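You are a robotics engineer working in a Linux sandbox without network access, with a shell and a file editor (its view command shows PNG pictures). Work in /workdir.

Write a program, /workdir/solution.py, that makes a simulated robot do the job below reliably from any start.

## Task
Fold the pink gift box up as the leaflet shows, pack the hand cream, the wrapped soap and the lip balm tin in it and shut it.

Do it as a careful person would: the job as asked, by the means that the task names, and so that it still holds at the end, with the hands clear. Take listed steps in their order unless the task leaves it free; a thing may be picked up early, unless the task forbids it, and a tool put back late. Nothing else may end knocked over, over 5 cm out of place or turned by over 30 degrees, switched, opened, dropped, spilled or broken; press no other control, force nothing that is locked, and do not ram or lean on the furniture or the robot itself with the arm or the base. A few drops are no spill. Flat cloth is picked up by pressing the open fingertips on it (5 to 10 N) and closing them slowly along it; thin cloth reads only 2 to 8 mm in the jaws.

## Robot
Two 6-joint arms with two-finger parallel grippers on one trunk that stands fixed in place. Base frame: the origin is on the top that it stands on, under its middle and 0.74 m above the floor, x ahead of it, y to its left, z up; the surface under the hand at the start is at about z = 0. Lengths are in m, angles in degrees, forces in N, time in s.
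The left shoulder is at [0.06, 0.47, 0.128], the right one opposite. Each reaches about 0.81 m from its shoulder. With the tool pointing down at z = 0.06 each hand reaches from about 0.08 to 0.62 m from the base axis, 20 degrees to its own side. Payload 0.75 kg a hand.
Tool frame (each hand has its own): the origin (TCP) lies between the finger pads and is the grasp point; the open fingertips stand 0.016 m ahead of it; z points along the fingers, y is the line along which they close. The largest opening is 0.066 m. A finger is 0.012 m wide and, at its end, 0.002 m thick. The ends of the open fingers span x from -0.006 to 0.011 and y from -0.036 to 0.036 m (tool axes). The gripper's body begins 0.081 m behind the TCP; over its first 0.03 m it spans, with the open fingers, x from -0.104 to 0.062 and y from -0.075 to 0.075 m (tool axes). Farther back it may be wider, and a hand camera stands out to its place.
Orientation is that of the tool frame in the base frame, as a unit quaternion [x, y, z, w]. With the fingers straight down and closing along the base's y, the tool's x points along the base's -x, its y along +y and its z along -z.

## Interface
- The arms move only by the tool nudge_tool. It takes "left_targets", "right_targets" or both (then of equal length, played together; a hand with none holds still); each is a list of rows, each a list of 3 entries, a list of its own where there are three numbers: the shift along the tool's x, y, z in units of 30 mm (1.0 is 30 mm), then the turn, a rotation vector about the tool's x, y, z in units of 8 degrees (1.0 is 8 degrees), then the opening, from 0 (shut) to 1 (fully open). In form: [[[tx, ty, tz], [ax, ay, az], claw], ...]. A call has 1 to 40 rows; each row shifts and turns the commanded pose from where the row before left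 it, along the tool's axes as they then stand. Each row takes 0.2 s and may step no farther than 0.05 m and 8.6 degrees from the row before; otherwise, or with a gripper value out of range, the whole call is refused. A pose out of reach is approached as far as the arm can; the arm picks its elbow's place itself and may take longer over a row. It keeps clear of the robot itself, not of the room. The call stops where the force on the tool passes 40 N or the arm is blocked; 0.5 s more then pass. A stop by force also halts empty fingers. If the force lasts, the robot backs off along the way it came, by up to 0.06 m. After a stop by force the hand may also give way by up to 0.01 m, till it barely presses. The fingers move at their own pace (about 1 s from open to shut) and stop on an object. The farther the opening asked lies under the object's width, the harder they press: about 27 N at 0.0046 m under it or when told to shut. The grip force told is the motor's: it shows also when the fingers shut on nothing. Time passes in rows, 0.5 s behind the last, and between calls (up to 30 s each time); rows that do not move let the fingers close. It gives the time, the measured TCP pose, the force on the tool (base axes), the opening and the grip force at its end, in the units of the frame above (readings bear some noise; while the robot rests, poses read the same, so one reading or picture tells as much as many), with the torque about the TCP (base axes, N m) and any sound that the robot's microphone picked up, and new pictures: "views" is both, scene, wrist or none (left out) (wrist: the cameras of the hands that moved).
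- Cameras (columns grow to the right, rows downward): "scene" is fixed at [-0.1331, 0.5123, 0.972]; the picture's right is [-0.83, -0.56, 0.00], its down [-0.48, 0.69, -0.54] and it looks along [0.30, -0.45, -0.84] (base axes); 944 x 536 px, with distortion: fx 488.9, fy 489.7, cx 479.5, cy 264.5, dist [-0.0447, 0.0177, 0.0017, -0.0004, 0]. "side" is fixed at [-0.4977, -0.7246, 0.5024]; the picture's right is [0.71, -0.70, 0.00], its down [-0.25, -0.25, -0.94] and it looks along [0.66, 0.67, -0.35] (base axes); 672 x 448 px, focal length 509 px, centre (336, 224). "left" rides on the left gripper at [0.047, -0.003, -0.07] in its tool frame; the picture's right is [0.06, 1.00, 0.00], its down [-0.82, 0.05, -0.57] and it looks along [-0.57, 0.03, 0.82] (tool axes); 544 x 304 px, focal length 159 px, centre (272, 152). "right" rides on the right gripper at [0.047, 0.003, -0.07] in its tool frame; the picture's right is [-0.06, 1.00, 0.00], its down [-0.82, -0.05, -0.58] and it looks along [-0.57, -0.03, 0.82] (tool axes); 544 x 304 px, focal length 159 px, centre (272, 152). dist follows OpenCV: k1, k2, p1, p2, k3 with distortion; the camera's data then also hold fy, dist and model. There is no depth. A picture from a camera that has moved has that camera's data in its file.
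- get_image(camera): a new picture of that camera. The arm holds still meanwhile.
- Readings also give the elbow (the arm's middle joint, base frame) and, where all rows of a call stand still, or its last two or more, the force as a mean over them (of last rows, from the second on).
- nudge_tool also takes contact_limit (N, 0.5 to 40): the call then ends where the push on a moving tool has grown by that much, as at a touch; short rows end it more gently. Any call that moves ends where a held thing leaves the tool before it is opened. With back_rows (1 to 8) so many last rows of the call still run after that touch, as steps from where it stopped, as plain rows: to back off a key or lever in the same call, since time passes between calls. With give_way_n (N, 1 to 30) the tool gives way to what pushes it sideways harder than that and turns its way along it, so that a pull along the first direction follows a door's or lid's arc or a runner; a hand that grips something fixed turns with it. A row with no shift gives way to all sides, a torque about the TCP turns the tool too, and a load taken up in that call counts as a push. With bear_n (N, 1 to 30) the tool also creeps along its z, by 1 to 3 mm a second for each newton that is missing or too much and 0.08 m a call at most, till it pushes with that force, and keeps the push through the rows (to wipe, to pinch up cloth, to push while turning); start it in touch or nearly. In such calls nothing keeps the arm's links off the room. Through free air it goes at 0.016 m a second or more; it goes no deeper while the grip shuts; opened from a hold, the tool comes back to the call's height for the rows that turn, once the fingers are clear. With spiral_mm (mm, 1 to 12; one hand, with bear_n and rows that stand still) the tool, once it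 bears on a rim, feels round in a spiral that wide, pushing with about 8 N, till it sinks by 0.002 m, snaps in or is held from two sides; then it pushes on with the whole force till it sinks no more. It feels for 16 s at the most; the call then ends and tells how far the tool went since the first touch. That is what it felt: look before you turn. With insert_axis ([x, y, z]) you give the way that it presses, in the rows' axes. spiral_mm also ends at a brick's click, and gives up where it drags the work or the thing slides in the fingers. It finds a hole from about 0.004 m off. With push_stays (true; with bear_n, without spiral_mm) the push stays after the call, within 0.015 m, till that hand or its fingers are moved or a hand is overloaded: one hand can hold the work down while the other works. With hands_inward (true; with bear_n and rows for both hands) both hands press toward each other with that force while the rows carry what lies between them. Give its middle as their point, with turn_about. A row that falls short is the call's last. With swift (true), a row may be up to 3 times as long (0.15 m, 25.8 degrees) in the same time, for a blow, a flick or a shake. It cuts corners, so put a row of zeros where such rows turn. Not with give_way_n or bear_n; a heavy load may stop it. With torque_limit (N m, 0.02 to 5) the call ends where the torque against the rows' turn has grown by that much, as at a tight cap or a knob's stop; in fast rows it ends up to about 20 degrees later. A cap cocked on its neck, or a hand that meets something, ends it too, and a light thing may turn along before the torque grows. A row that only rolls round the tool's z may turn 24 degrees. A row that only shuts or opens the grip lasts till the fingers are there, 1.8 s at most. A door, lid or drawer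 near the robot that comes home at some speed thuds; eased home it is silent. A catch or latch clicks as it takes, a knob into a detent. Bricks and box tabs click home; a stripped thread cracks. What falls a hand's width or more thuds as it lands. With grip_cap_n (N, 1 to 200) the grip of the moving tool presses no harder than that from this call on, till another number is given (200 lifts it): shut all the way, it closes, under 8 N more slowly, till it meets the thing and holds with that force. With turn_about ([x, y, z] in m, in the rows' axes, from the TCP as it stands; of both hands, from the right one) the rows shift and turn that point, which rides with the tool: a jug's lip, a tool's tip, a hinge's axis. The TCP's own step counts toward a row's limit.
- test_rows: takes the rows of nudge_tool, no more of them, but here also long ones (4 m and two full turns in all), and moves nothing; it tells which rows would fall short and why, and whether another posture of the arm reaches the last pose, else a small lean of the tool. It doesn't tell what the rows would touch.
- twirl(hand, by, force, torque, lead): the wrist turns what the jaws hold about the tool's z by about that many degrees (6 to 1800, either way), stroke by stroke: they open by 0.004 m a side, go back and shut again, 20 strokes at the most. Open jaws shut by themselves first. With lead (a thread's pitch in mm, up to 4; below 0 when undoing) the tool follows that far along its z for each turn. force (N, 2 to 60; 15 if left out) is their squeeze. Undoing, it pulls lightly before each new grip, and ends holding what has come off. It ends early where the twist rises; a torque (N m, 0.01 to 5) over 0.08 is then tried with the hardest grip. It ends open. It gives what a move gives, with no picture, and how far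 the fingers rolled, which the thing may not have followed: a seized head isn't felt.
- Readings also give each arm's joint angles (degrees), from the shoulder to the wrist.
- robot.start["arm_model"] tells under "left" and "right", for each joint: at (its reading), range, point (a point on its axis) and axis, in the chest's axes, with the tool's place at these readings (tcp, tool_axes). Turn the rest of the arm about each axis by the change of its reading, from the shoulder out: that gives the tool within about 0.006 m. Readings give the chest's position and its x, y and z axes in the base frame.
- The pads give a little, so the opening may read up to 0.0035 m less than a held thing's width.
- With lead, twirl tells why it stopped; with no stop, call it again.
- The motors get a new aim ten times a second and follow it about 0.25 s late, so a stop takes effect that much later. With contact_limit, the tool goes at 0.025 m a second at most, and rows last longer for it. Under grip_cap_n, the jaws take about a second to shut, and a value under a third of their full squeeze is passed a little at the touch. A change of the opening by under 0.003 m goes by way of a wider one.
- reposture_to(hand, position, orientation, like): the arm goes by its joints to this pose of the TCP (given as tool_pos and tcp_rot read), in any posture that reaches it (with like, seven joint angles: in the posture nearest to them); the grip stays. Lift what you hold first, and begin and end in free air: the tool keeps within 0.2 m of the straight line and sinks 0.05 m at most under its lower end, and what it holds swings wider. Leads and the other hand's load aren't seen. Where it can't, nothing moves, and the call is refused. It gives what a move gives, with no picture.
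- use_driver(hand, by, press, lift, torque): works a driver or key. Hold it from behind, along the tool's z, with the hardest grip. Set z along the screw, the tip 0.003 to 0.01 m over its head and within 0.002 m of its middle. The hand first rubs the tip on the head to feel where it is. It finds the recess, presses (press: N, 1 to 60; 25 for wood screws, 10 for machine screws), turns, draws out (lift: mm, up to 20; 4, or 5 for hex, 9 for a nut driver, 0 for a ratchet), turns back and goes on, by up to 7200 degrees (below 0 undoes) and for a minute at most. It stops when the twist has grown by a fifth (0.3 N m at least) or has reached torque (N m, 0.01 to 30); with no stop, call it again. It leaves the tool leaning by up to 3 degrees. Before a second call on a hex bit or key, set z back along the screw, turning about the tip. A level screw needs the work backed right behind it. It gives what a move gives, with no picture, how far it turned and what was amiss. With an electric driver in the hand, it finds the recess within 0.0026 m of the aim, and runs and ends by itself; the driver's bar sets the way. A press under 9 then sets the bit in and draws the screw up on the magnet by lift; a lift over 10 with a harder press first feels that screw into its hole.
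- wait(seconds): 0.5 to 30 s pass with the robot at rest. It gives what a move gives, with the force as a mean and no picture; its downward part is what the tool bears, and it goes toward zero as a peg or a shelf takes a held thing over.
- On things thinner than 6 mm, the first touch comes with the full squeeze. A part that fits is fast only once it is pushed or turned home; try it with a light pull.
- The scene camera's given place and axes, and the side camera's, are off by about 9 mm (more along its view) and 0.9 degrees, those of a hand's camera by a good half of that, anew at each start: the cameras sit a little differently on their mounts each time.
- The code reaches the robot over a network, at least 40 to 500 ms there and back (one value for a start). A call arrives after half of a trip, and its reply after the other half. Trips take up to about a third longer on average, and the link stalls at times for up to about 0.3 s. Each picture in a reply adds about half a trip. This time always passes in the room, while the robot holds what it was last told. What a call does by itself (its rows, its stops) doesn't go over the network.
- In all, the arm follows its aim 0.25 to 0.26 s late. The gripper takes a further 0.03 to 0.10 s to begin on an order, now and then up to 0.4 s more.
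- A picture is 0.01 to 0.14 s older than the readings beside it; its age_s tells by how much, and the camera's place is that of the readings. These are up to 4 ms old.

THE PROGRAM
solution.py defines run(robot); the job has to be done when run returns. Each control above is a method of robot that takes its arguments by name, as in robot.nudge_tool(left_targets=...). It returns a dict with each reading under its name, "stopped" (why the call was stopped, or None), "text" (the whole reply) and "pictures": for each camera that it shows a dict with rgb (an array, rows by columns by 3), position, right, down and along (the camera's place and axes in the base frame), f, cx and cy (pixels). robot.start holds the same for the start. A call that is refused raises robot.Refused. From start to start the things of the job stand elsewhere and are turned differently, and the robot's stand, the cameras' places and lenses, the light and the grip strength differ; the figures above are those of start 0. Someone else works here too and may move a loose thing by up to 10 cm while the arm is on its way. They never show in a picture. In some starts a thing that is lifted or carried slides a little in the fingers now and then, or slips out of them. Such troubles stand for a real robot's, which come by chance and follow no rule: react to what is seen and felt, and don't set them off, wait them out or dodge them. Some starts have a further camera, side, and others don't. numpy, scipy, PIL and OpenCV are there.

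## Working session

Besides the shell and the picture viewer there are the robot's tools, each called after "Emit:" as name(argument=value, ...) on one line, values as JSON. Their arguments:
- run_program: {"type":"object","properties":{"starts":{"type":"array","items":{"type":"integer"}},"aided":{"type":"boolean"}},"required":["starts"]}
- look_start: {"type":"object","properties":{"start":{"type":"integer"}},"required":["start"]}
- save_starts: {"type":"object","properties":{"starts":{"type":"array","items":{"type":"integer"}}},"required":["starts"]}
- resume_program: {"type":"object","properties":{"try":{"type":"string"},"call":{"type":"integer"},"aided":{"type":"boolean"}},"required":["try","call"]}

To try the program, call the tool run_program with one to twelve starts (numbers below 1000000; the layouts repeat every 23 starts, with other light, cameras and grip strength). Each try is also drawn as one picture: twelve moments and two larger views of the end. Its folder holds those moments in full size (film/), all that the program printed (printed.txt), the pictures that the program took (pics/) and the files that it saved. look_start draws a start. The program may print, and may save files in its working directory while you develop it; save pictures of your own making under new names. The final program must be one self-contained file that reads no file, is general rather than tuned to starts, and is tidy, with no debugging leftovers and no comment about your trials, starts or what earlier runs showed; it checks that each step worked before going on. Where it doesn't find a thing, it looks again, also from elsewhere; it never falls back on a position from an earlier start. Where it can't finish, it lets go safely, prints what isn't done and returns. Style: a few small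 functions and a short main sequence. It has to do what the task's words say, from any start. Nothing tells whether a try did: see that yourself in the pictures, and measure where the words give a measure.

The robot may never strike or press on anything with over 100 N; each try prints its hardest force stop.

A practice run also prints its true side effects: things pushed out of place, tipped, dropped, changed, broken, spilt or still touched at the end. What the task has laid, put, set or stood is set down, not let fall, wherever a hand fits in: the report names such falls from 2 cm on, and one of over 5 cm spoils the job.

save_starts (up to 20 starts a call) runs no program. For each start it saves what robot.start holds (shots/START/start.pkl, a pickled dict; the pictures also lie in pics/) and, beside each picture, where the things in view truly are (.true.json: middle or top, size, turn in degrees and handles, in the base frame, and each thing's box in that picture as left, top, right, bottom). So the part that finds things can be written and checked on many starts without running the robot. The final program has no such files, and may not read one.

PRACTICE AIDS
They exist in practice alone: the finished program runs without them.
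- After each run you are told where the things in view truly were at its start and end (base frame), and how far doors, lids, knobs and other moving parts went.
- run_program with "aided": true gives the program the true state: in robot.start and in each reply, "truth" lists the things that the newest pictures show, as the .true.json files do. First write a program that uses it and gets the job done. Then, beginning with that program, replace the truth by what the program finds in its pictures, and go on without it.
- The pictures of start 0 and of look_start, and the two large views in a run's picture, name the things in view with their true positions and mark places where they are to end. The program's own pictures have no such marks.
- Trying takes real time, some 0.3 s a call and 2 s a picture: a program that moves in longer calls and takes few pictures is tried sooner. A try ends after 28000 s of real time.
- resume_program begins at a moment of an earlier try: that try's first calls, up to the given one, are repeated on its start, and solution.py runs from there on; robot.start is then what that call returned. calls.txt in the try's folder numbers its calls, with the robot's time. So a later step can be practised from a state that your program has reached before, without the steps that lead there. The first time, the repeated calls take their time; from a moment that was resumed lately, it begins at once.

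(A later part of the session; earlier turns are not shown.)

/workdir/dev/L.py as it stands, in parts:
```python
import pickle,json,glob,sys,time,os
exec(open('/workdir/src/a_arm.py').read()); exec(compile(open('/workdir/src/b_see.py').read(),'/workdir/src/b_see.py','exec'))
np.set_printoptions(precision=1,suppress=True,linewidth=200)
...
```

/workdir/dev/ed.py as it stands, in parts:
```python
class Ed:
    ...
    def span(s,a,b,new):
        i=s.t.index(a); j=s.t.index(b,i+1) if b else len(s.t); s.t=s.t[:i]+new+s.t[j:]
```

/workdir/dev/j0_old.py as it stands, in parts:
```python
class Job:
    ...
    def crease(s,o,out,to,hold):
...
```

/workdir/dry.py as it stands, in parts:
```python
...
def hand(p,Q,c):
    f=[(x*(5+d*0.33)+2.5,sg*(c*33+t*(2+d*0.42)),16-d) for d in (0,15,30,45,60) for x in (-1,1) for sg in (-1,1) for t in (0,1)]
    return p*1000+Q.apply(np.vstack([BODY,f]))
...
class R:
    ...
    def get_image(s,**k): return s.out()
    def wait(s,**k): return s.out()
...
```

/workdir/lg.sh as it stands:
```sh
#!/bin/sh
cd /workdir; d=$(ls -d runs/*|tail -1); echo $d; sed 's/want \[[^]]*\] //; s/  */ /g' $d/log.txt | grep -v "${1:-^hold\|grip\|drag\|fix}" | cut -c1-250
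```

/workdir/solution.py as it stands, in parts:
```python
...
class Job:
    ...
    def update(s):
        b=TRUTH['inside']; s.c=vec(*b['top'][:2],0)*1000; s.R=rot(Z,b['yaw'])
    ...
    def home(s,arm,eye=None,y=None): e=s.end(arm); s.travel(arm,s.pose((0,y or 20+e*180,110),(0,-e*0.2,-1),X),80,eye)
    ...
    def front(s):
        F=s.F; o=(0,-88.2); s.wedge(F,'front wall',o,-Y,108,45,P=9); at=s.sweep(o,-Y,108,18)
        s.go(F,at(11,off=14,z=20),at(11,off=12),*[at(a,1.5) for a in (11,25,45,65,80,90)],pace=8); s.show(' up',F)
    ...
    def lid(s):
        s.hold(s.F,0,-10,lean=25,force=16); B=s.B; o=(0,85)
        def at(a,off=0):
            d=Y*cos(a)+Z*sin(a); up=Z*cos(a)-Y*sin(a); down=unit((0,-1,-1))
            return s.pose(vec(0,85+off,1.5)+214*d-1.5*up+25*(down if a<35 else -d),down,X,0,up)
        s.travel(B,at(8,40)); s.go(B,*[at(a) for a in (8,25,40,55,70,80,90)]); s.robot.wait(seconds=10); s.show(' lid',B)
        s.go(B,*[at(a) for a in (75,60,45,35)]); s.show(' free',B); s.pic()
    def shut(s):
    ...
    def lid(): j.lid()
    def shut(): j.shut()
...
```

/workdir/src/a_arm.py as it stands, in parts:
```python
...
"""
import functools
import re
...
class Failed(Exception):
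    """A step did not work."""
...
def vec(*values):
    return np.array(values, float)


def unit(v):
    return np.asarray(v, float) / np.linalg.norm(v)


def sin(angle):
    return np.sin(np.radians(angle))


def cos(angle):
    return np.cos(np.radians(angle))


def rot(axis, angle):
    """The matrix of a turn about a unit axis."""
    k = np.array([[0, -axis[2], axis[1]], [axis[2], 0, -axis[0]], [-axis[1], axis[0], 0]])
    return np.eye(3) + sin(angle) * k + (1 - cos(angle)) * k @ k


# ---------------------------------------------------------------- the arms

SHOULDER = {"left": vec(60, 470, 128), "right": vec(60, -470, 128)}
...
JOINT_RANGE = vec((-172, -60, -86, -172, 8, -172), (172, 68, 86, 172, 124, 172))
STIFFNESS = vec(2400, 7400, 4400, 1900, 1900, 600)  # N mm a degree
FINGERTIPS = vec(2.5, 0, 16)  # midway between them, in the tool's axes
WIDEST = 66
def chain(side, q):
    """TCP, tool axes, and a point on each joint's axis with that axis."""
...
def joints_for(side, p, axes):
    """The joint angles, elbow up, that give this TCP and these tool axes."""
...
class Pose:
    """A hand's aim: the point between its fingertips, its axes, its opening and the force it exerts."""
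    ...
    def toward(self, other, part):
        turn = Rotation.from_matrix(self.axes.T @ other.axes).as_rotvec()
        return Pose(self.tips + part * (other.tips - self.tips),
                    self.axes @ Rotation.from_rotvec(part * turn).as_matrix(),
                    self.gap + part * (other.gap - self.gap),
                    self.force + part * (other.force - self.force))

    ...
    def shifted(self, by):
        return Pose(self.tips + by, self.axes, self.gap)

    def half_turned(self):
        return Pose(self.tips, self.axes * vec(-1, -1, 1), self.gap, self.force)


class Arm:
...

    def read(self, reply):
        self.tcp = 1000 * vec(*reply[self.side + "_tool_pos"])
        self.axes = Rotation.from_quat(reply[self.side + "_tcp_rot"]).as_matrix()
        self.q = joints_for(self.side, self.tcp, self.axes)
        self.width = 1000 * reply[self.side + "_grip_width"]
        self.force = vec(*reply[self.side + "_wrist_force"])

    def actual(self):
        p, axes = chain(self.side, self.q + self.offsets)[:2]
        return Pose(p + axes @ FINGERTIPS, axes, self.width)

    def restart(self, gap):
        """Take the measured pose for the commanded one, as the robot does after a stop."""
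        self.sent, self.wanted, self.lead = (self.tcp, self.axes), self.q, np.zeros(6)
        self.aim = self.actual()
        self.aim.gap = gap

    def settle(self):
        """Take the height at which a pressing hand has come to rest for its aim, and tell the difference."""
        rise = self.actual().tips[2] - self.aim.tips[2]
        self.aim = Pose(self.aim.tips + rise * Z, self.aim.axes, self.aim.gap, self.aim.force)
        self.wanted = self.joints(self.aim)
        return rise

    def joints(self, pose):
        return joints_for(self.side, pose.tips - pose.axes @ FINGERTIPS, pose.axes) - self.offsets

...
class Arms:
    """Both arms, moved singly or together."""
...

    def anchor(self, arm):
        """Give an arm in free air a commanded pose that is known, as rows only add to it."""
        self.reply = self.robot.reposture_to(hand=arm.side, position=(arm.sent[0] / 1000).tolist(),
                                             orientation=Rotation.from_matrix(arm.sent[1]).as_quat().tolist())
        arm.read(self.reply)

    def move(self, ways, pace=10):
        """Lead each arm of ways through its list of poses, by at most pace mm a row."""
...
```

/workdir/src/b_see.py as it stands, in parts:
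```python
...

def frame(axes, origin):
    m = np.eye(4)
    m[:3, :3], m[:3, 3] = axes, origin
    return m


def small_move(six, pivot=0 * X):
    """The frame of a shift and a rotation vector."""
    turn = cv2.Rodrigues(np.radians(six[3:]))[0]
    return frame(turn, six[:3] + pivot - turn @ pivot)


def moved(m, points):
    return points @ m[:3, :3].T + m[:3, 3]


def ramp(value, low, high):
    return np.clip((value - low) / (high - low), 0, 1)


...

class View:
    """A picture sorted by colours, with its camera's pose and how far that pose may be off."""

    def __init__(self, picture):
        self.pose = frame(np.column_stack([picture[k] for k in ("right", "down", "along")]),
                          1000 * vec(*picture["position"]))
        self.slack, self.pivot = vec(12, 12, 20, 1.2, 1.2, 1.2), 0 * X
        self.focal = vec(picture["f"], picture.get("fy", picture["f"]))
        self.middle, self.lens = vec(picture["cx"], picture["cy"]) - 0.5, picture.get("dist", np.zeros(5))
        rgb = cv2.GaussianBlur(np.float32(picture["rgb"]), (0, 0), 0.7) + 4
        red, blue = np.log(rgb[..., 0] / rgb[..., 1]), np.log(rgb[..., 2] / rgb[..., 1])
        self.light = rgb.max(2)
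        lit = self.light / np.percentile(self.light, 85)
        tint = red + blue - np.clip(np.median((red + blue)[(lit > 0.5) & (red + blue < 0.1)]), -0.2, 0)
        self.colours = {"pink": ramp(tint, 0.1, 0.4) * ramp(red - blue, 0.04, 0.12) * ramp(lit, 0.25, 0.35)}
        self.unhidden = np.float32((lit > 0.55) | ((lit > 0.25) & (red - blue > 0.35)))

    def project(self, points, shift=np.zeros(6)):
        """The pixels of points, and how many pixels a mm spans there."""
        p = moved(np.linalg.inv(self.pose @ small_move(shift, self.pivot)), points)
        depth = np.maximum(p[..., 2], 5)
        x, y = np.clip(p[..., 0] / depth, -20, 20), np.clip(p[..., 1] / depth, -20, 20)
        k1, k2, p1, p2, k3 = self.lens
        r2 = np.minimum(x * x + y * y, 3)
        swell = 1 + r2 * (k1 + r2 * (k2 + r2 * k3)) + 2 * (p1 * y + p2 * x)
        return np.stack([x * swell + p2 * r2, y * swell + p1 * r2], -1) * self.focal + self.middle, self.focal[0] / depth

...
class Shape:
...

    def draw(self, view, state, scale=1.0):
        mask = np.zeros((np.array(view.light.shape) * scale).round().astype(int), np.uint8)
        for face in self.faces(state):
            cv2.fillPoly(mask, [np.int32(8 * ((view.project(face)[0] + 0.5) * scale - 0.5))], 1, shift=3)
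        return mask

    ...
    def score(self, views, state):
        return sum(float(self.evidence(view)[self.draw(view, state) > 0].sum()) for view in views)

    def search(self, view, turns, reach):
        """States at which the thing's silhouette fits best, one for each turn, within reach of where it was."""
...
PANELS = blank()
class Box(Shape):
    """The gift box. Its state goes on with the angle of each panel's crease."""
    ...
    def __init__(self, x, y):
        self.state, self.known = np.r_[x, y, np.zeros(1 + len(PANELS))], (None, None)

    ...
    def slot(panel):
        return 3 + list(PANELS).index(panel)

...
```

```bash
cd /workdir; python - <<'E'
from dev.ed import Ed
with Ed('/workdir/src/a_arm.py') as e:
    e.sub("vec(2.5, 0, 16)","vec(3, 0, 16)")
with Ed('/workdir/src/b_see.py') as e:
    e.sub('''    def project(self''','''    def place(self, pose, pivot, shift, turn):
        """Set the pose, which may be off by this shift and by this turn about the pivot."""
        self.pose, self.pivot, self.slack = pose, moved(np.linalg.inv(pose), pivot), np.repeat(vec(shift, turn), 3)

    def project(self''')
    e.sub('''    def draw(self''','''    @property
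    def pose(self):
        return frame(rot(Z, self.state[2]), (*self.state[:2], 0))

    def draw(self''')
    e.sub("self.state, self.known = np.r_[x, y, np.zeros(1 + len(PANELS))], (None, None)","self.state = np.r_[x, y, np.zeros(1 + len(PANELS))]")
    e.t+='''
    def scan(self, views, panel):
        """Set a crease to the angle that fits best, or leave it where the silhouette tells nothing."""
        expected, scores = self[panel], {}
        for angle in [expected, *range(0, 125, 5)]:
            self[panel] = angle
            scores[angle] = self.score(views, self.state) - 1.5 * abs(angle - expected)
        self[panel] = max(scores, key=scores.get)


def fingertip_corners(fingers):
    """The pixels of the two corners of each open fingertip, from a fourfold enlarged mask."""
    corners, middle = [], fingers.shape[1] // 2
    for sign, half in ((-1, fingers[:, middle - 1::-1]), (1, fingers[:, middle:])):
        _, labels, stats, _ = cv2.connectedComponentsWithStats(half[200:760, :560].copy())
        if len(stats) < 2:
            raise Failed("a hand's camera doesn't show its fingers")
        v, u = np.nonzero(labels == 1 + stats[1:, cv2.CC_STAT_AREA].argmax())
        for slant in (1, -0.1):
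            k = np.argmin(np.where(u < u.min() + 60, u + slant * v, np.inf))
            corners.append(vec(middle + sign * u[k], 200 + v[k]) / 4 - 0.5)
    return np.array(corners)


class HandCamera:
    """A hand's camera. Its true place on the hand follows from where it sees the open fingertips."""

    def __init__(self, arm, shots):
        light = np.median([view.light for _, view in shots], 0)
        limit = 0.55 * np.median(light[60:160, 250:295])
        fingers = np.uint8(cv2.resize(light, None, fx=4, fy=4, interpolation=cv2.INTER_CUBIC) < limit)
        seen = fingertip_corners(cv2.morphologyEx(fingers, cv2.MORPH_OPEN, np.ones((9, 9))))
        corners = FINGERTIPS + [(x, y * arm.width / 2, 0) for y in (-1, 1) for x in (5, -5)]
        q, view = shots[0]
        fit = least_squares(lambda six: np.r_[2 * (view.project(moved(arm.tool(q), corners), six)[0] - seen).ravel(),
                                              six / vec(8, 8, 8, 1, 1, 1)], np.zeros(6), loss="soft_l1")
        if fit.cost > 25:
            raise Failed("a hand's fingertips can't be made out")
        self.arm, self.mount = arm, np.linalg.inv(arm.tool(q)) @ view.pose @ small_move(fit.x)
        self.free = cv2.erode(np.float32(light > limit), np.ones((3, 3)))

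    def place(self, view, q, shift=1.2, turn=0.35):
        view.place(self.arm.tool(q) @ self.mount, moved(self.arm.tool(q), FINGERTIPS), shift, turn)
        for image in (view.unhidden, *view.colours.values()):
            image *= self.free
        return view


def calibrate(box, shots, radii):
    """Adjust the joints' offsets, the cameras' tilts and the flat box's place till all of shots agree."""
    sightings = []
    for i, (camera, some) in enumerate(shots.items()):
        good = [(i, camera.arm, q, np.linalg.inv(box.pose) @ view.pose @ np.linalg.inv(camera.mount))
                for q, view in some if box.fit([camera.place(view, q, 15, 3)], 0 * box.state, radii) > 80]
        if len(good) < 4:
            raise Failed(f"the {camera.arm.side} hand's camera doesn't see the box")
        sightings += good

    def misses(x):
        offsets, tilts = x[3:15].reshape(2, 6), x[15:].reshape(2, 3)
        box.state[:3], rows = x[:3], [offsets.ravel() / np.tile(OFFSET_SPREAD, 2), tilts.ravel() / 0.5]
        for i, arm, q, tool in sightings:
            model = frame(*chain(arm.side, q + offsets[i])[1::-1]) @ small_move(np.r_[0 * X, tilts[i]], FINGERTIPS)
            off = np.linalg.inv(model) @ box.pose @ tool
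            rows += [(moved(off, FINGERTIPS) - FINGERTIPS) / 1.3, np.degrees(cv2.Rodrigues(off[:3, :3])[0][:, 0]) / 0.35]
        return np.concatenate(rows)

    x = least_squares(misses, np.r_[box.state[:3], np.zeros(18)], loss="soft_l1", f_scale=2).x
    box.state[:3] = x[:3]
    for camera, offsets, tilt in zip(shots, x[3:15].reshape(2, 6), x[15:].reshape(2, 3)):
        camera.arm.recalibrate(offsets)
        camera.mount = small_move(np.r_[0 * X, tilt], FINGERTIPS) @ camera.mount
'''
    i=e.t.index('def frame('); j=e.t.index('def ramp'); geo=e.t[i:j]; e.t=e.t[:i]+e.t[j:]
with Ed('/workdir/src/a_arm.py') as e:
    e.sub('# ---------------------------------------------------------------- the arms',geo+'# ---------------------------------------------------------------- the arms')
    e.sub('STIFFNESS =','OFFSET_SPREAD = vec(1, 0.7, 0.7, 2, 2, 2)\nSTIFFNESS =')
    e.span('    def actual','    def restart','''    def tool(self, q):
        """The tool's true frame at these readings of the joints."""
        return frame(*chain(self.side, q + self.offsets)[1::-1])

    def actual(self):
        return Pose(moved(self.tool(self.q), FINGERTIPS), self.tool(self.q)[:3, :3], self.width)

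    def recalibrate(self, offsets):
        self.offsets = offsets
        self.aim = Pose(moved(self.tool(self.wanted), FINGERTIPS), self.tool(self.wanted)[:3, :3], self.aim.gap)

''')
E
cat > src/c_job.py <<'E'


# ---------------------------------------------------------------- working at the box

def chained(start, way):
    """The way with each pose in whichever of its two half turns follows on from the pose before."""
    poses = [start]
    for pose in way:
        poses.append(pose if np.sum(pose.axes[:, :2] * poses[-1].axes[:, :2]) > 0 else pose.half_turned())
    return poses[1:]


class Bench:
    """The arms, the cameras and the box. The front arm faces the front wall, the back arm the lid."""

    def __init__(self, robot):
        self.robot, self.arms, self.box = robot, Arms(robot), Box(200, 0)
        self.front, self.back, self.inward = self.arms.left, self.arms.right, 1
        self.cameras, self.scene_pose, self.surveyed = {}, None, None

    def orient(self):
        """Deal out the arms' roles. Inward is the sign of the box's x on the side of the trunk."""
        self.inward = 1 if cos(self.box.state[2]) < 0 else -1
        self.front, self.back = (self.arms.left, self.arms.right)[::self.inward]
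        self.front.room_behind = 65

    def end(self, arm):
        """The sign of the box's y at this arm's end."""
        return 1 if arm is self.back else -1

    def pose(self, at, down, across, gap=0, force=0 * X, finger=0):
        """A pose given in the box's axes, with the jaws' middle or one finger (1 or -1) at that point."""
        z, axes = unit(down), self.box.pose[:3, :3]
        y = unit(across - z * (z @ across))
        return Pose(moved(self.box.pose, vec(*at) + finger * y * gap / 2),
                    axes @ np.column_stack([np.cross(y, z), y, z]), gap, axes @ force)

    def go(self, arm, *way, pace=10):
        self.arms.move({arm: chained(arm.aim, way)}, pace)

    def together(self, *pairs, pace=10):
        """Move both hands through pairs of poses, the front hand's first."""
        self.arms.move({arm: chained(arm.aim, way) for arm, way in zip((self.front, self.back), zip(*pairs))}, pace)

    def braced(self, arm, *way, pace=10):
        """Move one hand while the other, which holds the box down, leans against its push."""
        held = (self.front if arm is self.back else self.back).aim
        self.together(*[(Pose(held.tips, held.axes, held.gap, held.force * Z - pose.force * vec(0.5, 0.5, 0)),
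                         pose)[::self.end(arm)] for pose in way], pace=pace)

    def travel(self, arm, goal, height=90, eye=None):
        """Go up, across and down to the goal, ending with the camera toward eye or toward the arm's own end."""
        if goal.axes[:, 0] @ (vec(-0.3, np.sign(SHOULDER[arm.side][1]), 0) if eye is None else eye) < 0:
            goal = goal.half_turned()
        first, last = (pose.shifted(Z * max(0, height - pose.tips[2])) for pose in (arm.aim, goal))
        way = [arm.aim.shifted(0 * Z), first]
        for part in (1 / 3, 2 / 3):
            way.append(first.toward(last, part))
            way[-1].axes = arm.tool((1 - part) * arm.joints(first) + part * arm.joints(last))[:3, :3]
        self.arms.move({arm: way + [last, goal]}, 30)

    def hover(self, arm, x, y, z, lean=0, tilt=0, turn=0):
        """Hold an open hand over a point of the table, with y counted toward the front arm."""
        own = np.sign(SHOULDER[arm.side][1])
        axes = rot(X, -own * lean) @ rot(Y, tilt) @ rot(Z, own * turn) @ np.column_stack([own * Y, own * X, -Z])
        self.travel(arm, Pose((x, y * self.inward, z), axes, WIDEST), z, axes[:, 0])

    def hold(self, arm, x, y, force, lean=35):
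        """Pin the card to the table at this point."""
        down, z = (0, -self.end(arm) * sin(lean), -cos(lean)), 3 + 5 * sin(lean)
        self.travel(arm, self.pose((x, y, z + 20), down, X), 110)
        self.go(arm, self.pose((x, y, z + 1), down, X), self.pose((x, y, z), down, X, 0, -force * Z), pace=6)

    def view(self, arm=None):
        """A new picture from this arm's camera or, with none, from the scene camera."""
        name = arm.side if arm else "scene"
        reply = self.robot.get_image(camera=name)
        self.arms.read(reply)
        view = View(reply["pictures"][name])
        if arm in self.cameras:
            self.cameras[arm].place(view, arm.q)
        elif not arm and self.scene_pose is not None:
            view.place(self.scene_pose, self.box.pose[:3, 3], 2.5, 0.3)
        return view

    def look(self, *arms, at=()):
        """Find the box anew, above all the creases of the panels named, and tell how far it has moved."""
        box, before = self.box, self.box.state.copy()
        views = [self.view(arm) for arm in (None, *arms)]
        found = box.search(views[0], range(-40, 41, 4), 130)[0]
        box.state = max(box.state, found, key=lambda state: box.score(views, state))
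        slack = np.r_[20, 20, 8, 2.0 * (box.state[3:] != 0)]
        for panel in at:
            box.scan(views, panel)
            slack[box.slot(panel)] = 6
        if box.fit(views, slack, (14, 9, 6, 4, 3, 3)) < 30:
            raise Failed("the box can't be made out")
        return np.linalg.norm((box.state - before)[:3] * vec(1, 1, 2))

    def survey(self, *panels):
        """Look at the box with both hands above it, unless that has just been done."""
        if panels or self.surveyed != (self.front.aim, self.back.aim):
            self.hover(self.back, 180, -255, 170)
            self.hover(self.front, 180, 75, 170)
            self.look(self.front, self.back, at=panels)
            self.surveyed = self.front.aim, self.back.aim

    def pin(self, arm, *where):
        """Hold the box down, and make sure with the other hand's camera that it lies where it lay."""
        self.hold(arm, *where)
        if self.look(self.front if arm is self.back else self.back) > 15:
            raise Failed("the box has moved")

    def bring(self, x, y, spots=(-110, 170)):
        """Slide the box to this place, square between the arms, with a hand on each of two spots of its middle line."""
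        def presses(z, force=0):
            return [self.pose((0, spot, z), (0, -np.clip(spot / 400, -0.25, 0.25), -1), X, 0, -force * Z) for spot in spots]

        for attempt in range(5):
            self.survey()
            way = vec(x, y * self.inward, 90 + 90 * self.inward) - self.box.state[:3]
            way[2] = (way[2] + 180) % 360 - 180
            if np.all(abs(way) < vec(6, 9, 3) * (1 + attempt / 4)):
                return
            for arm, pose in zip((self.front, self.back), presses(25)):
                self.travel(arm, pose)
            pairs = [presses(5), presses(4, 8), presses(4, 8)]
            for _ in range(4):
                self.box.state[:3] += way / 4
                pairs.append(presses(4, 8))
                for last, new in zip(*pairs[-2:]):
                    last.force = new.force = 4.5 * unit(new.tips - last.tips) - 8 * Z
            self.together(*pairs, presses(5), presses(30), pace=6)
        raise Failed("the box doesn't slide into place")

    def back_off(self):
        """Let go of whatever the hands are on and draw them back."""
        for arm in (self.front, self.back):
            aim = arm.aim
            loose = Pose(aim.tips, aim.axes, min(arm.width + 10, WIDEST))
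            try:
                self.go(arm, aim.shifted(0 * Z), loose, loose, loose.shifted(-70 * (aim.tips[2] < 150) * aim.axes[:, 2]))
            except Failed as trouble:
                print(f"The {arm.side} hand is not free: {trouble}")


# ---------------------------------------------------------------- the steps

def find_blank(bench):
    """Find the flat box in a picture of the scene camera, and give that view."""
    box, view, fits = bench.box, bench.view(), []
    rough = box.search(view, range(0, 360, 10), 300)
    for box.state in (rough[0], next(state for state in rough if cos(state[2] - rough[0][2]) < 0)):
        box.state, tried = box.search(view, range(-9, 10, 3), 40)[0], copy.copy(view)
        fits.append((box.fit([tried], np.r_[30, 30, 10, np.zeros(len(PANELS))]), box.state, tried))
    agree, box.state, view = max(fits, key=lambda fit: fit[0])
    if agree < 150:
        bench.hover(bench.front, 330, 450, 230)
        bench.hover(bench.back, 330, -450, 230)
        raise Failed("the flat box is not in view")
    return view


def take_bearings(bench):
    """Find the flat box, and calibrate the arms and the cameras on it."""
    box, bench.cameras = bench.box, {}
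    scene = find_blank(bench)
    scene_from_box = np.linalg.inv(box.pose) @ scene.pose
    bench.orient()
    shots = {bench.back: [], bench.front: []}
    for arm in shots:
        arm.recalibrate(np.zeros(6))
    for x, y, *stance in ((180, -90, 180, 0, 0, 0), (250, -130, 130, 20, 0, 25), (240, -10, 150, 0, 10, -20),
                          (130, 10, 130, 10, -10, 60), (130, -70, 110, -10, 0, -10), (200, -130, 140, 5, -15, 80)):
        places = {bench.back: y - 160, bench.front: y + 160}
        for arm in sorted(shots, key=lambda arm: bench.end(arm) * (places[arm] - bench.inward * arm.aim.tips[1])):
            bench.hover(arm, x, places[arm], *stance)
        for arm in shots:
            view = bench.view(arm)
            shots[arm].append((arm.q, view))
    scene = find_blank(bench)
    if np.linalg.norm((np.linalg.inv(box.pose) @ scene.pose @ np.linalg.inv(scene_from_box))[:2, 3]) > 6:
        raise Failed("the box has moved")
    scene_from_box = np.linalg.inv(box.pose) @ scene.pose
    shots = {HandCamera(arm, some): some for arm, some in shots.items()}
    calibrate(box, shots, (55, 40, 30, 20, 14, 9, 6, 4, 3))
    calibrate(box, shots, (12, 8, 5, 4, 3, 3))
    bench.cameras, bench.scene_pose = {camera.arm: camera for camera in shots}, box.pose @ scene_from_box


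class Edge:
    """The free edge of a panel that lies on the table, which a hand swings up about its crease."""

    def __init__(self, bench, arm, panel, y, width):
        _, crease, self.out, _ = PANELS[panel]
        self.bench, self.arm, self.pivot, self.width = bench, arm, crease + vec(0, y, 1.5), width

    def at(self, angle):
        """The edge's lower corner, and the directions outward along the panel and across it."""
        along, across = self.out * cos(angle) + Z * sin(angle), Z * cos(angle) - self.out * sin(angle)
        return self.pivot + self.width * along - 1.5 * across, along, across

    def pry(self, push):
        """Press the shut fingers against the cut edge and lift it, so that it stays clear of the table."""
        bench, arm, out, sideways, z = self.bench, self.arm, self.out, abs(self.out[0]) * Y, 1

        def pose(angle, lift=0, push=0, off=1, above=0):
            corner, along, across = self.at(angle)
            return bench.pose(corner + off * out + (z + above) * Z, 0.07 * out - Z - 0.21 * sideways,
                              out + 0.09 * sideways, 0, lift * across - push * along)

        bench.travel(arm, pose(0, off=10, above=20), 80)
        bench.go(arm, pose(0, off=9, above=6), pose(0, -5, off=9), pace=5)
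        z += arm.settle()
        bench.braced(arm, pose(0, -9, 4, 9), pose(0, -9, 4), pose(0, -9, push), pace=3)
        bench.braced(arm, *[pose(angle, 200 / self.width * min(1, angle / 15), push) for angle in np.linspace(0, 45, 5)], pace=4)
        bench.braced(arm, pose(45), pose(35, off=17), pose(10, off=14))

    def hooked(self, angle, lift=0, off=0, above=0):
        """The pose that has the inside of one open finger behind the edge."""
        lean, gap = np.interp(angle, (60, 120), (20, 48)), np.interp(angle, (45, 110), (WIDEST, 30))
        corner, along, across = self.at(angle)
        down, deep = -self.out * sin(lean) - Z * cos(lean), max(11, self.width / 6)
        point = corner + deep * (down if angle + lean < 90 else -along) + off * self.out + above * Z
        return self.bench.pose(point, down, Z * sin(lean) - self.out * cos(lean), gap, lift * across, 1)

    def swing(self, start, to):
        angles = [start, *(angle for angle in (30, 45, 65, 80, 90, 110, 130) if start < angle < to), to]
        self.bench.travel(self.arm, self.hooked(start, off=14, above=20), self.arm.aim.tips[2])
        self.bench.go(self.arm, self.hooked(start, off=12), *[self.hooked(angle, 160 / self.width) for angle in angles], pace=6)

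    def overfold(self, start, to):
        """Card springs back, so fold it far beyond square and keep it there for a while."""
        self.swing(start, to)
        self.bench.go(self.arm, self.hooked(to, 320 / self.width))
        self.bench.robot.wait(seconds=12)
        self.bench.go(self.arm, *map(self.hooked, (120, 90, 65)), self.hooked(65, above=50))


def stand_up(bench, panel, y, width, push, to):
    """Crease a panel with the back hand so that it stands upright."""
    edge, angle = Edge(bench, bench.back, panel, y, width), bench.box[panel]
    if angle < 10:
        edge.pry(push)
    edge.overfold(max(17, angle - 15), to + 8 * (angle > 65))
    bench.box[panel] = 90
    bench.survey(panel)
    if bench.box[panel] < 83:
        raise Failed(f"the {panel} doesn't stand up")


def named(sign, panel):
    return ("left " if sign < 0 else "right ") + panel


def raise_side(bench, near):
    """Fold up the side near the trunk (1) or far from it (-1)."""
    sign = near * bench.inward
    bench.bring(*((200, -55) if near > 0 else (165, -75)))
    bench.pin(bench.front, -sign * (40 + 5 * near), 45, 24)
    stand_up(bench, named(sign, "side"), 64, 51, 12, 152)


def turn_ear(bench, arm, sign):
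    """Pinch an ear from above, twist it far inward and bring it back to square."""
    end = bench.end(arm)

    def pose(angle, gap=0, above=0, off=0):
        along = rot(Z, end * sign * angle) @ (end * Y)
        across = np.cross(Z, along)
        return bench.pose(vec(87 * sign, 83.2 * end - 1.6, 38 + above) + 32 * along - off * end * sign * across, -Z, across, gap)

    way = [pose(0, 56, 30, 8), pose(0, 56, 0, 8), pose(0), pose(0), pose(0), *map(pose, np.linspace(19, 153, 8))]
    way = min((chained(first, way) for first in (way[0], way[0].half_turned())),
              key=lambda way: abs(np.unwrap([arm.joints(pose)[5] for pose in way], period=360)).max())
    bench.travel(arm, way[0], 90, way[0].axes[:, 0])
    bench.go(arm, *way[1:])
    bench.robot.wait(seconds=8)
    bench.go(arm, *map(pose, (132, 111, 90)), pose(90, 24), pose(90, 24), pose(90, 24, 30))


def turn_ears(bench, which):
    arm, holder, y = (bench.back, bench.front, -110) if which == "back" else (bench.front, bench.back, 115)
    ears = {sign: named(sign, which + " ear") for sign in (bench.inward, -bench.inward)}
    bench.bring(200, -55, leeway=2.5)
    bench.pin(holder, 0, y, 12)
    for sign, ear in ears.items():
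        if bench.box[ear] < 60:
            turn_ear(bench, arm, sign)
            bench.box[ear] = 90
    bench.survey(*ears.values())
    if min(bench.box[ear] for ear in ears.values()) < 60:
        raise Failed("an ear sticks out")


def roll_front(bench):
    """Raise the front wall, roll the inner wall over the ears and press its tabs home."""
    arm, box = bench.front, bench.box

    def rolled(angle):
        lean = np.interp(angle, (90, 160), (30, 0))
        along, across = vec(0, sin(angle), cos(angle)), vec(0, cos(angle), -sin(angle))
        return bench.pose(vec(0, -83, 52) + 40 * along, (0, sin(lean), -cos(lean)), vec(0, cos(lean), sin(lean)),
                          min(WIDEST, (40 * sin(angle) + 10) / cos(lean)), 3 * across, -1)

    def astride(z, gap, force=0):
        return bench.pose((0, -84.8, z), -Z, Y, gap, -force * Z)

    bench.bring(200, -55, leeway=2.5)
    bench.pin(bench.back, 0, 50, 18)
    edge = Edge(bench, arm, "front wall", 0, 108)
    edge.pry(9)
    edge.swing(11, 90)
    bench.go(arm, *map(rolled, (20, 45, 70, 90, 110, 130, 150, 165)), pace=5)
    bench.go(arm, *[astride(17, 0)] * 6, *[astride(17, 0, 18)] * 7)
    heard = bench.arms.heard
    for _ in range(6):
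        if "click" not in heard:
            heard += bench.robot.wait(seconds=1.5)["text"]
    bench.go(arm, astride(18, 0), astride(19, 30), astride(19, 30), astride(80, 30))
    box["front wall"], box["wall top"], box["inner wall"] = 90, 80, 100
    bench.survey("front wall", "wall top", "inner wall")
    if "click" not in heard:
        raise Failed("the tabs don't click home")


def raise_wing(bench, near):
    sign = near * bench.inward
    bench.bring(176, 66, (-20, 230))
    bench.pin(bench.front, -38 * sign, 190, 24, 28)
    stand_up(bench, named(sign, "wing"), 230, 43, 14, 152)


def set_lid_ajar(bench):
    """Lift the lid by a wing, so that it stays clear of the table."""
    arm, sign = bench.back, -bench.inward

    def pose(angle, gap=0, above=0):
        return bench.pose(vec(71 * sign, 85, above) + rot(X, angle) @ vec(0, 160, 29), (0.2 * sign, 0, -1), X, gap)

    bench.bring(176, 66, (-20, 230), leeway=2.5)
    bench.pin(bench.front, 0, 10, 14, 25)
    bench.travel(arm, pose(0, 40, 40))
    bench.go(arm, pose(0, 40), *map(pose, (0, 0, 0, 15, 30, 42)))
    bench.robot.wait(seconds=6)
    bench.go(arm, pose(15), pose(15, 30), pose(15, 30), pose(15, 30, 50))
    bench.box["back wall"] = 13
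    bench.survey("back wall")
    if bench.box["back wall"] < 7:
        raise Failed("the lid still lies on the table")


def raise_flap(bench):
    arm = bench.back

    def under(y, z):
        return bench.pose((0, y, z), (0, -sin(38), -cos(38)), Y, WIDEST, finger=-1)

    bench.survey()
    bench.travel(arm, under(375, 50), 130, -X)
    bench.go(arm, under(350, 5), under(332, 4))
    bench.hold(bench.front, 0, 168, 24, 28)
    Edge(bench, arm, "flap", 0, 43).overfold(17, 142, approach=False)
    bench.box["flap"] = 85
    bench.survey("back wall", "flap")
    if bench.box["flap"] < 70:
        raise Failed("the flap doesn't stand up")


def raise_lid(bench):
    """Fold the back wall up with the lid, then slide the box to where both hands can shut it."""
    arm = bench.back

    def pose(angle, off=0):
        along, across, down = vec(0, cos(angle), sin(angle)), vec(0, -sin(angle), cos(angle)), unit((0, -1, -1))
        return bench.pose(vec(0, 85 + off, 1.5) + 214 * along - 1.5 * across + 25 * (down if angle < 35 else -along),
                          down, X, 0, across)

    bench.survey()
    bench.pin(bench.front, 0, -10, 16, 25)
    bench.travel(arm, pose(8, 40))
    bench.go(arm, *map(pose, (8, 25, 40, 55, 70, 80, 90)))
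    bench.robot.wait(seconds=10)
    bench.go(arm, *map(pose, (75, 60, 45, 35)))
    bench.hover(arm, 180, -305, 110, 11)
    held = bench.front.aim
    ahead = bench.box.pose[:3, 1]
    bench.go(bench.front, Pose(held.tips, held.axes, 0, -8 * Z), Pose(held.tips + 90 * ahead, held.axes, 0, 4 * ahead - 8 * Z))
    bench.box.state[:2] += 80 * ahead[:2]
    bench.box["back wall"] = 48
    bench.hover(bench.front, 180, 75, 170)
    bench.look(bench.front, arm, at=["back wall"])
    if bench.box["back wall"] < 35:
        raise Failed("the lid doesn't stay up")


STEPS = (("find the box", take_bearings),
         ("fold up the far side", raise_side, -1),
         ("fold up the near side", raise_side, 1),
         ("turn in the back ears", turn_ears, "back"),
         ("turn in the front ears", turn_ears, "front"),
         ("roll the front wall over", roll_front),
         ("fold the near wing", raise_wing, 1),
         ("fold the far wing", raise_wing, -1),
         ("lift the lid off the table", set_lid_ajar),
         ("fold the flap", raise_flap),
         ("fold up the back wall", raise_lid))


def attempt(bench, name, step, *arguments):
    for _ in range(4):
        try:
            step(bench, *arguments)
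            return True
        except (Failed, bench.robot.Refused) as trouble:
            print(f"Trying to {name}: {trouble}")
            bench.back_off()
    return False


def run(robot):
    bench = Bench(robot)
    for arm in (bench.front, bench.back):
        bench.arms.anchor(arm)
    for i, step in enumerate(STEPS):
        if not attempt(bench, *step):
            print("Not done:", "; ".join(name for name, *_ in STEPS[i:]))
            return
    print("The box is folded, packed and shut.")
E
python - <<'E'
from dev.ed import Ed
with Ed('/workdir/src/c_job.py') as e:
    e.sub("spots=(-110, 170)):","spots=(-110, 170), leeway=1.0):")
    e.sub("(1 + attempt / 4)","(leeway + attempt / 4)")
    e.span("    def swing(","        self.bench.go(self.arm, self.hooked(to, 320",'''    def reach_behind(self, angle):
        self.bench.travel(self.arm, self.hooked(angle, off=14, above=20), self.arm.aim.tips[2], self.eye)
        self.bench.go(self.arm, self.hooked(angle, off=12), pace=6)

    def swing(self, start, to):
        angles = [start, *(angle for angle in (30, 45, 65, 80, 90, 110, 130) if start < angle < to), to]
        self.bench.go(self.arm, *[self.hooked(angle, 160 / self.width) for angle in angles], pace=6)

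    def overfold(self, start, to):
        """Card springs back, so fold it far beyond square and keep it there for a while."""
        self.swing(start, to)
''')
    e.sub(", self.eye)",")")
    e.sub("    edge.overfold(max(17","    edge.reach_behind(max(17, angle - 15))\n    edge.overfold(max(17")
    e.sub("    edge.swing(11","    edge.reach_behind(11)\n    edge.swing(11")
    e.sub(", approach=False","")
with Ed('/workdir/src/a_arm.py') as e:
    e.sub("import functools","import copy\nimport functools")
    e.sub('''    def anchor(''','''    def read(self, reply):
        self.reply = reply
        self.left.read(reply)
        self.right.read(reply)

    def anchor(''')
E
cat > dev/h2.py <<'E'

# ---- dev harness
import pickle,os,time as _time,traceback
np.set_printoptions(precision=1,suppress=True,linewidth=200)
def log(*a):
    with open('log.txt','a') as f: _print(*a,file=f)
_print=print
def print(*a): log('!!',*a); _print(*a)
TRUTH={}
def things(r):
    T={t['name'].replace('pink gift box','').replace('lid wing','wing').replace('lid flap','flap').strip() or 'box':t for t in r.get('truth',[])}; TRUTH.update(T); return T
ab=lambda k:''.join(w[0] for w in k.split()).upper()
def angles(r):
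    T=things(r)
    o=' '.join(ab(k)+'=%.0f'%t['now'] for k,t in sorted(T.items()) if 'now' in t and abs(t['now']-SHOWN.get(k,0))>1.4)
    SHOWN.update({k:t['now'] for k,t in T.items() if 'now' in t and abs(t['now']-SHOWN.get(k,0))>1.4})
    for k in ('box','hand cream','wrapped soap','lip balm tin','gift goods board','gift box leaflet'):
        if k in T:
            v=np.array([round(v*1000) for v in T[k]['centre']]+[round(T[k]['yaw']),round(T[k]['tilt'])])
            if abs((v-SHOWN.get(k,v if k!='box' else 0)+180)%360-180).max()>1.5: o+=' %s%s'%(k.split()[-1],v.tolist()); SHOWN[k]=v
            SHOWN.setdefault(k,v)
    return o
SHOWN={}
class Spy:
    def __init__(s,robot): s.r=robot; s.start=robot.start; s.Refused=robot.Refused; s.n=0; s.last=robot.start; s.b=None; angles(s.last)
    def __reduce__(s): return (int,(s.n,))
    def __getattr__(s,k):
        def f(**kw):
            r=getattr(s.r,k)(**kw); s.n+=1; s.last=r; o=''
            where='>'.join('%s:%d'%(f.name,f.lineno) for f in traceback.extract_stack()[:-1] if f.filename==__file__ and f.name not in ('run','attempt','play','move','go','together','view','spy_look'))
            if k=='nudge_tool':
                for a in (s.b.front,s.b.back):
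                    if a.side+'_targets' in kw:
                        a.read(r); I=np.linalg.inv(s.b.box.pose); w=moved(I,a.aim.tips)
                        o+=' %s%s e%s w%.1f f%s'%('FB'[a is s.b.back],w.round().astype(int),moved(I,a.actual().tips)-w,a.width,(I[:3,:3]@a.force).round().astype(int))
            log('  .',s.n,where,kw.get('camera',''),o,angles(r))
            if k=='get_image': os.makedirs('tr',exist_ok=True); pickle.dump({x:y for x,y in r.items() if x!='pictures'},open('tr/%d.pkl'%s.n,'wb'))
            for l in r['text'].split('\n'):
                if l and not l.startswith(('time','left_','right_','chest','stops so','hardest')) and k!='get_image' and 'picture' not in l and 'joints allow' not in l: log('   >',s.n,l[:200])
            return r
        return f
_look=Bench.look
def spy_look(s,*a,**k):
    try: return _look(s,*a,**k)
    finally:
        if 'box' in TRUTH:
            t=TRUTH['box']; e=s.box.state[:3]-[t['centre'][0]*1000,t['centre'][1]*1000,t['yaw']]; e[2]=(e[2]+180)%360-180
            log('  look',s.robot.n,len(a),'err',e,' '.join('%s %.0f/%.0f'%(ab(p),s.box[p],TRUTH[p]['now']) for p in PANELS if p in TRUTH and (p in k.get('at',()) or abs(s.box[p]-TRUTH[p]['now'])>(12 if 'ear' in p or p in('wall top','inner wall') else 3))))
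Bench.look=spy_look
def _flat(o):
    if isinstance(o,Pose): return ('Pose',o.tips,o.axes,o.gap,o.force)
    return o
def save(b,i):
    os.makedirs('state',exist_ok=True); t=b.robot.last['time']; log('MARK',STEPS[i][0],'call',b.robot.n,'t',t,'real %.0f'%(_time.time()-T0))
    pickle.dump(dict(i=i,n=b.robot.n,T=TRUTH,box=b.box.state,scene=b.scene_pose,arms=[{k:_flat(v) for k,v in vars(a).items()} for a in (b.front,b.back)],cams=[(b.cameras[a].mount,np.packbits(b.cameras[a].free>0,axis=1)) for a in (b.front,b.back)],
        gifts={k:g.state for k,g in getattr(b,'gifts',{}).items()},reply={k:v for k,v in b.robot.last.items() if k!='pictures'}),open('state/%.1f_%.4f.pk2'%(t,b.robot.last['left_tool_pos'][0]),'wb'))
def load(b,r):
    d='/workdir/dev/state/'; f=min((f for f in os.listdir(d) if f.endswith('pk2')),key=lambda f:abs(float(f.split('_')[0])-r['time'])+1000*abs(float(f[:-4].split('_')[1])-r['left_tool_pos'][0]))
    st=pickle.load(open(d+f,'rb')); b.box.state,b.scene_pose,b.robot.n=st['box'],st['scene'],st['n']; b.orient()
    for k,v in st['T'].items(): TRUTH.setdefault(k,v)
    for k,v in st['gifts'].items(): b.gifts[k].state=v
    for a,v,(m,fr) in zip((b.front,b.back),st['arms'],st['cams']):
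        vars(a).update(v); a.aim=Pose(*v['aim'][1:]); c=b.cameras[a]=HandCamera.__new__(HandCamera); c.arm,c.mount,c.free=a,m,np.float32(np.unpackbits(fr,axis=1))
    return st['i']+1
def run(robot):
    global T0; T0=_time.time()
    spy=Spy(robot); b=spy.b=Bench(spy); first=0
    if robot.start['time']: first=load(b,robot.start)
    else:
        for a in (b.front,b.back): b.arms.anchor(a)
    for i in range(first,min(len(STEPS),LAST)):
        if not attempt(b,*STEPS[i]): log('GAVE UP',STEPS[i][0]); break
        if i==0: log('offsets',b.front.offsets,b.back.offsets,'box',b.box.state[:3])
        save(b,i)
    EXTRA(b)
LAST=99
def EXTRA(b): pass
E
cat > dev/x.py <<'E'
LAST=1
def EXTRA(b):
    b.survey()
    for x,y,z,l in ((180,230,170,-15),(220,270,100,-15),(120,270,100,-20)):
        b.hover(b.front,x,y,z,l); b.view(b.front)
E
cat > mk.sh <<'E'
#!/bin/sh
cd /workdir; mkdir -p dev/state; cp -n runs/*/state/*.pk2 dev/state/ 2>/dev/null
if [ "$1" = final ]; then cat src/a_arm.py src/b_see.py src/c_job.py > solution.py; else cat src/a_arm.py src/b_see.py src/c_job.py dev/h2.py dev/x.py > solution.py; fi; python -m py_compile solution.py
E
./mk.sh; grep -n "__file__" -r runs/060_start5/solution.py | head -2
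```

```text
(no output)
```

Emit:
run_program(starts=[5], aided=true)

```text
start 5: the program crashed; ended at 2 s after 3 calls; force stops 0; side effects: none; picture: runs/061_start5/film.png
truly, at the start (base frame, m): pink gift box middle [0.166, -0.078, 0.002], turned -175.0 degrees; hand cream middle [0.233, 0.257, 0.019], turned -99.0 degrees; pink gift box inside top [0.166, -0.079, 0.003], turned -175.0 degrees; wrapped soap middle [0.16, 0.268, 0.019], turned -99.0 degrees; lip balm tin middle [0.085, 0.28, 0.019], turned -99.0 degrees; pink gift box left front ear middle [0.264, 0.043, 0.002], turned to -0.0 degrees (shut 90.0, open 0.0); pink gift box left side middle [0.273, -0.069, 0.002], turned to -0.0 degrees (shut 90.0, open 0.0); gift box leaflet middle [0.501, 0.029, 0.133], turned -83.0 degrees; pink gift box front wall middle [0.157, 0.034, 0.002], turned to -0.0 degrees (shut 90.0, open 0.0); pink gift box wall top middle [0.155, 0.063, 0.002], turned to -0.0 degrees (shut 90.0, open 0.0); pink gift box inner wall middle [0.153, 0.091, 0.002], turned to -0.0 degrees (shut 90.0, open 0.0); pink gift box left back ear middle [0.282, -0.181, 0.002], turned to 0.0 degrees (shut 90.0, open 0.0); pink gift box back wall middle [0.175, -0.19, 0.002], turned to -0.0 degrees (shut 90.0, open 0.0); pink gift box right front ear middle [0.05, 0.026, 0.002], turned to -0.0 degrees (shut 90.0, open 0.0); pink gift box right side middle [0.059, -0.086, 0.002], turned to -0.0 degrees (shut 90.0, open 0.0); gift goods board middle [0.158, 0.268, 0.005], turned -99.0 degrees
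truly, at the end (base frame, m): pink gift box middle [0.166, -0.078, 0.002], turned -175.0 degrees; hand cream middle [0.233, 0.257, 0.019], turned -99.0 degrees; pink gift box inside top [0.166, -0.079, 0.003], turned -175.0 degrees; wrapped soap middle [0.16, 0.268, 0.019], turned -99.0 degrees; lip balm tin middle [0.085, 0.28, 0.019], turned -99.0 degrees; pink gift box left front ear middle [0.264, 0.043, 0.002], turned to -0.0 degrees (shut 90.0, open 0.0); pink gift box left side middle [0.273, -0.069, 0.002], turned to -0.0 degrees (shut 90.0, open 0.0); gift box leaflet middle [0.501, 0.029, 0.133], turned -83.0 degrees; pink gift box front wall middle [0.157, 0.034, 0.002], turned to -0.0 degrees (shut 90.0, open 0.0); pink gift box wall top middle [0.155, 0.063, 0.002], turned to -0.0 degrees (shut 90.0, open 0.0); pink gift box inner wall middle [0.153, 0.091, 0.002], turned to -0.0 degrees (shut 90.0, open 0.0); pink gift box left back ear middle [0.282, -0.181, 0.002], turned to 0.0 degrees (shut 90.0, open 0.0); pink gift box back wall middle [0.175, -0.19, 0.002], turned to -0.0 degrees (shut 90.0, open 0.0); pink gift box right front ear middle [0.05, 0.026, 0.002], turned to -0.0 degrees (shut 90.0, open 0.0); pink gift box right side middle [0.059, -0.086, 0.002], turned to -0.0 degrees (shut 90.0, open 0.0); gift goods board middle [0.158, 0.268, 0.005], turned -99.0 degrees
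truly, parts that move: pink gift box left front ear turns from 90 (shut) to 0 (open) degrees: -0 at the start, -0 to -0 on the way, -0 at the end; pink gift box left side turns from 90 (shut) to 0 (open) degrees: -0 at the start, -0 to -0 on the way, -0 at the end; pink gift box front wall turns from 90 (shut) to 0 (open) degrees: -0 at the start, -0 to -0 on the way, -0 at the end; pink gift box wall top turns from 90 (shut) to 0 (open) degrees: -0 at the start, -0 to -0 on the way, -0 at the end; pink gift box inner wall turns from 90 (shut) to 0 (open) degrees: -0 at the start, -0 to -0 on the way, -0 at the end; pink gift box left back ear turns from 90 (shut) to 0 (open) degrees: 0 at the start, 0 to 0 on the way, 0 at the end; pink gift box back wall turns from 90 (shut) to 0 (open) degrees: -0 at the start, -0 to -0 on the way, -0 at the end; pink gift box right front ear turns from 90 (shut) to 0 (open) degrees: -0 at the start, -0 to -0 on the way, -0 at the end
Traceback (most recent call last):
  File "solution.py", line 1058, in run
    if not attempt(b,*STEPS[i]): log('GAVE UP',STEPS[i][0]); break
           ~~~~~~~^^^^^^^^^^^^^
  File "solution.py", line 970, in attempt
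    step(bench, *arguments)
    ~~~~^^^^^^^^^^^^^^^^^^^
  File "solution.py", line 719, in take_bearings
    scene = find_blank(bench)
  File "solution.py", line 703, in find_blank
    box, view, fits = bench.box, bench.view(), []
                                 ~~~~~~~~~~^^
  File "solution.py", line 630, in view
    self.arms.read(reply)
    ~~~~~~~~~~~~~~^^^^^^^
  File "solution.py", line 214, in read
    self.left.read(reply)
    ~~~~~~~~~~~~~~^^^^^^^
  File "solution.py", line 144, in read
    self.tcp = 1000 * vec(*reply[self.side + "_tool_pos"])
                           ~~~~~^^^^^^^^^^^^^^^^^^^^^^^^^
KeyError: 'left_tool_pos'
```

```bash
cd /workdir; ./lg.sh | cut -c1-170
```

```text
runs/061_start5
 . 1 anchor:219 
 . 2 anchor:219 
 . 3 take_bearings:719>find_blank:703 scene 
```

```bash
cd /workdir; python - <<'E'
from dev.ed import Ed
with Ed('/workdir/src/a_arm.py') as e:
    e.span('''    def read(self, reply):
        self.reply = reply''','    def anchor(','')
with Ed('/workdir/src/b_see.py') as e:
    e.sub('''        self.pose = frame(np.column_stack([picture[k] for k in ("right", "down", "along")]),
                          1000 * vec(*picture["position"]))
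''','''        self.given = self.pose = camera_pose(picture)
''')
    e.sub('class View:','''def camera_pose(picture):
    return frame(np.column_stack([picture[k] for k in ("right", "down", "along")]), 1000 * vec(*picture["position"]))


class View:''')
    e.span('class HandCamera','        if len(good) < 4','''class HandCamera:
    """A hand's camera, with its given and its true place on the hand."""

    def __init__(self, arm, picture):
        self.arm, self.free = arm, 1
        self.given = self.mount = np.linalg.inv(frame(arm.axes, arm.tcp)) @ camera_pose(picture)

    def joints(self, view):
        tool = view.given @ np.linalg.inv(self.given)
        return joints_for(self.arm.side, tool[:3, 3], tool[:3, :3])

    def find_mount(self, views):
        """The true place follows from where the open fingertips appear."""
        light = np.median([view.light for view in views], 0)
        limit = 0.55 * np.median(light[60:160, 250:295])
        fingers = np.uint8(cv2.resize(light, None, fx=4, fy=4, interpolation=cv2.INTER_CUBIC) < limit)
        seen = fingertip_corners(cv2.morphologyEx(fingers, cv2.MORPH_OPEN, np.ones((9, 9))))
        corners = moved(views[0].pose @ np.linalg.inv(self.given),
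                        FINGERTIPS + [(x, y * self.arm.width / 2, 0) for y in (-1, 1) for x in (5, -5)])
        fit = least_squares(lambda six: np.r_[2 * (views[0].project(corners, six)[0] - seen).ravel(),
                                              six / vec(8, 8, 8, 1, 1, 1)], np.zeros(6), loss="soft_l1")
        if fit.cost > 25:
            raise Failed(f"the {self.arm.side} fingertips can't be made out")
        self.mount, self.free = self.given @ small_move(fit.x), cv2.erode(np.float32(light > limit), np.ones((3, 3)))

    def place(self, view, shift=1.2, turn=0.35):
        tool = self.arm.tool(self.joints(view))
        view.place(tool @ self.mount, moved(tool, FINGERTIPS), shift, turn)
        for image in (view.unhidden, *view.colours.values()):
            image *= self.free
        return view


def calibrate(box, shots, radii):
    """Adjust the joints' offsets, the cameras' tilts and the flat box's place till the views of shots agree."""
    sightings = []
    for i, (camera, views) in enumerate(shots.items()):
        good = [(i, camera.arm, camera.joints(view), np.linalg.inv(box.pose) @ view.pose @ np.linalg.inv(camera.mount))
                for view in views if box.fit([camera.place(view, 15, 3)], 0 * box.state, radii) > 80]
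''')
with Ed('/workdir/src/c_job.py') as e:
    e.sub("        self.cameras, self.scene_pose, self.surveyed = {}, None, None\n",'''        self.cameras = {arm: HandCamera(arm, robot.start["pictures"][arm.side]) for arm in (self.front, self.back)}
        self.scene_pose = self.surveyed = None
''')
    e.span("    def view(self","    def look(",'''    def picture(self, camera):
        return View(self.robot.get_image(camera=camera)["pictures"][camera])

    def view(self, arm=None):
        """A new, calibrated view from this arm's camera or, with none, from the scene camera."""
        if arm:
            return self.cameras[arm].place(self.picture(arm.side))
        view = self.picture("scene")
        view.place(self.scene_pose, self.box.pose[:3, 3], 2.5, 0.3)
        return view

''')
    e.sub("bench.box, bench.view(), []",'bench.box, bench.picture("scene"), []')
    e.sub('''    box, bench.cameras = bench.box, {}
    scene = find_blank(bench)''','''    box, scene = bench.box, find_blank(bench)''')
    e.sub('''            view = bench.view(arm)
            shots[arm].append((arm.q, view))''','''            shots[arm].append(bench.picture(arm.side))''')
    e.sub('''    shots = {HandCamera(arm, some): some for arm, some in shots.items()}
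''','''    shots = {bench.cameras[arm]: views for arm, views in shots.items()}
    for camera, views in shots.items():
        camera.find_mount(views)
''')
    e.sub("bench.cameras, bench.scene_pose = {camera.arm: camera for camera in shots}, box","bench.scene_pose = box")
with Ed('/workdir/dev/h2.py') as e:
    e.sub("(b.cameras[a].mount,","((b.cameras[a].given,b.cameras[a].mount),")
    e.sub("c=b.cameras[a]=HandCamera.__new__(HandCamera); c.arm,c.mount,c.free=a,m,","c=b.cameras[a]; (c.given,c.mount),c.free=m,")
    e.sub("s.n+=1; s.last=r; o=''","s.n+=1; s.last={**s.last,**r}; o=''")
    e.sub("'view',","'view','picture',")
E
./mk.sh
```

```text
(no output)
```

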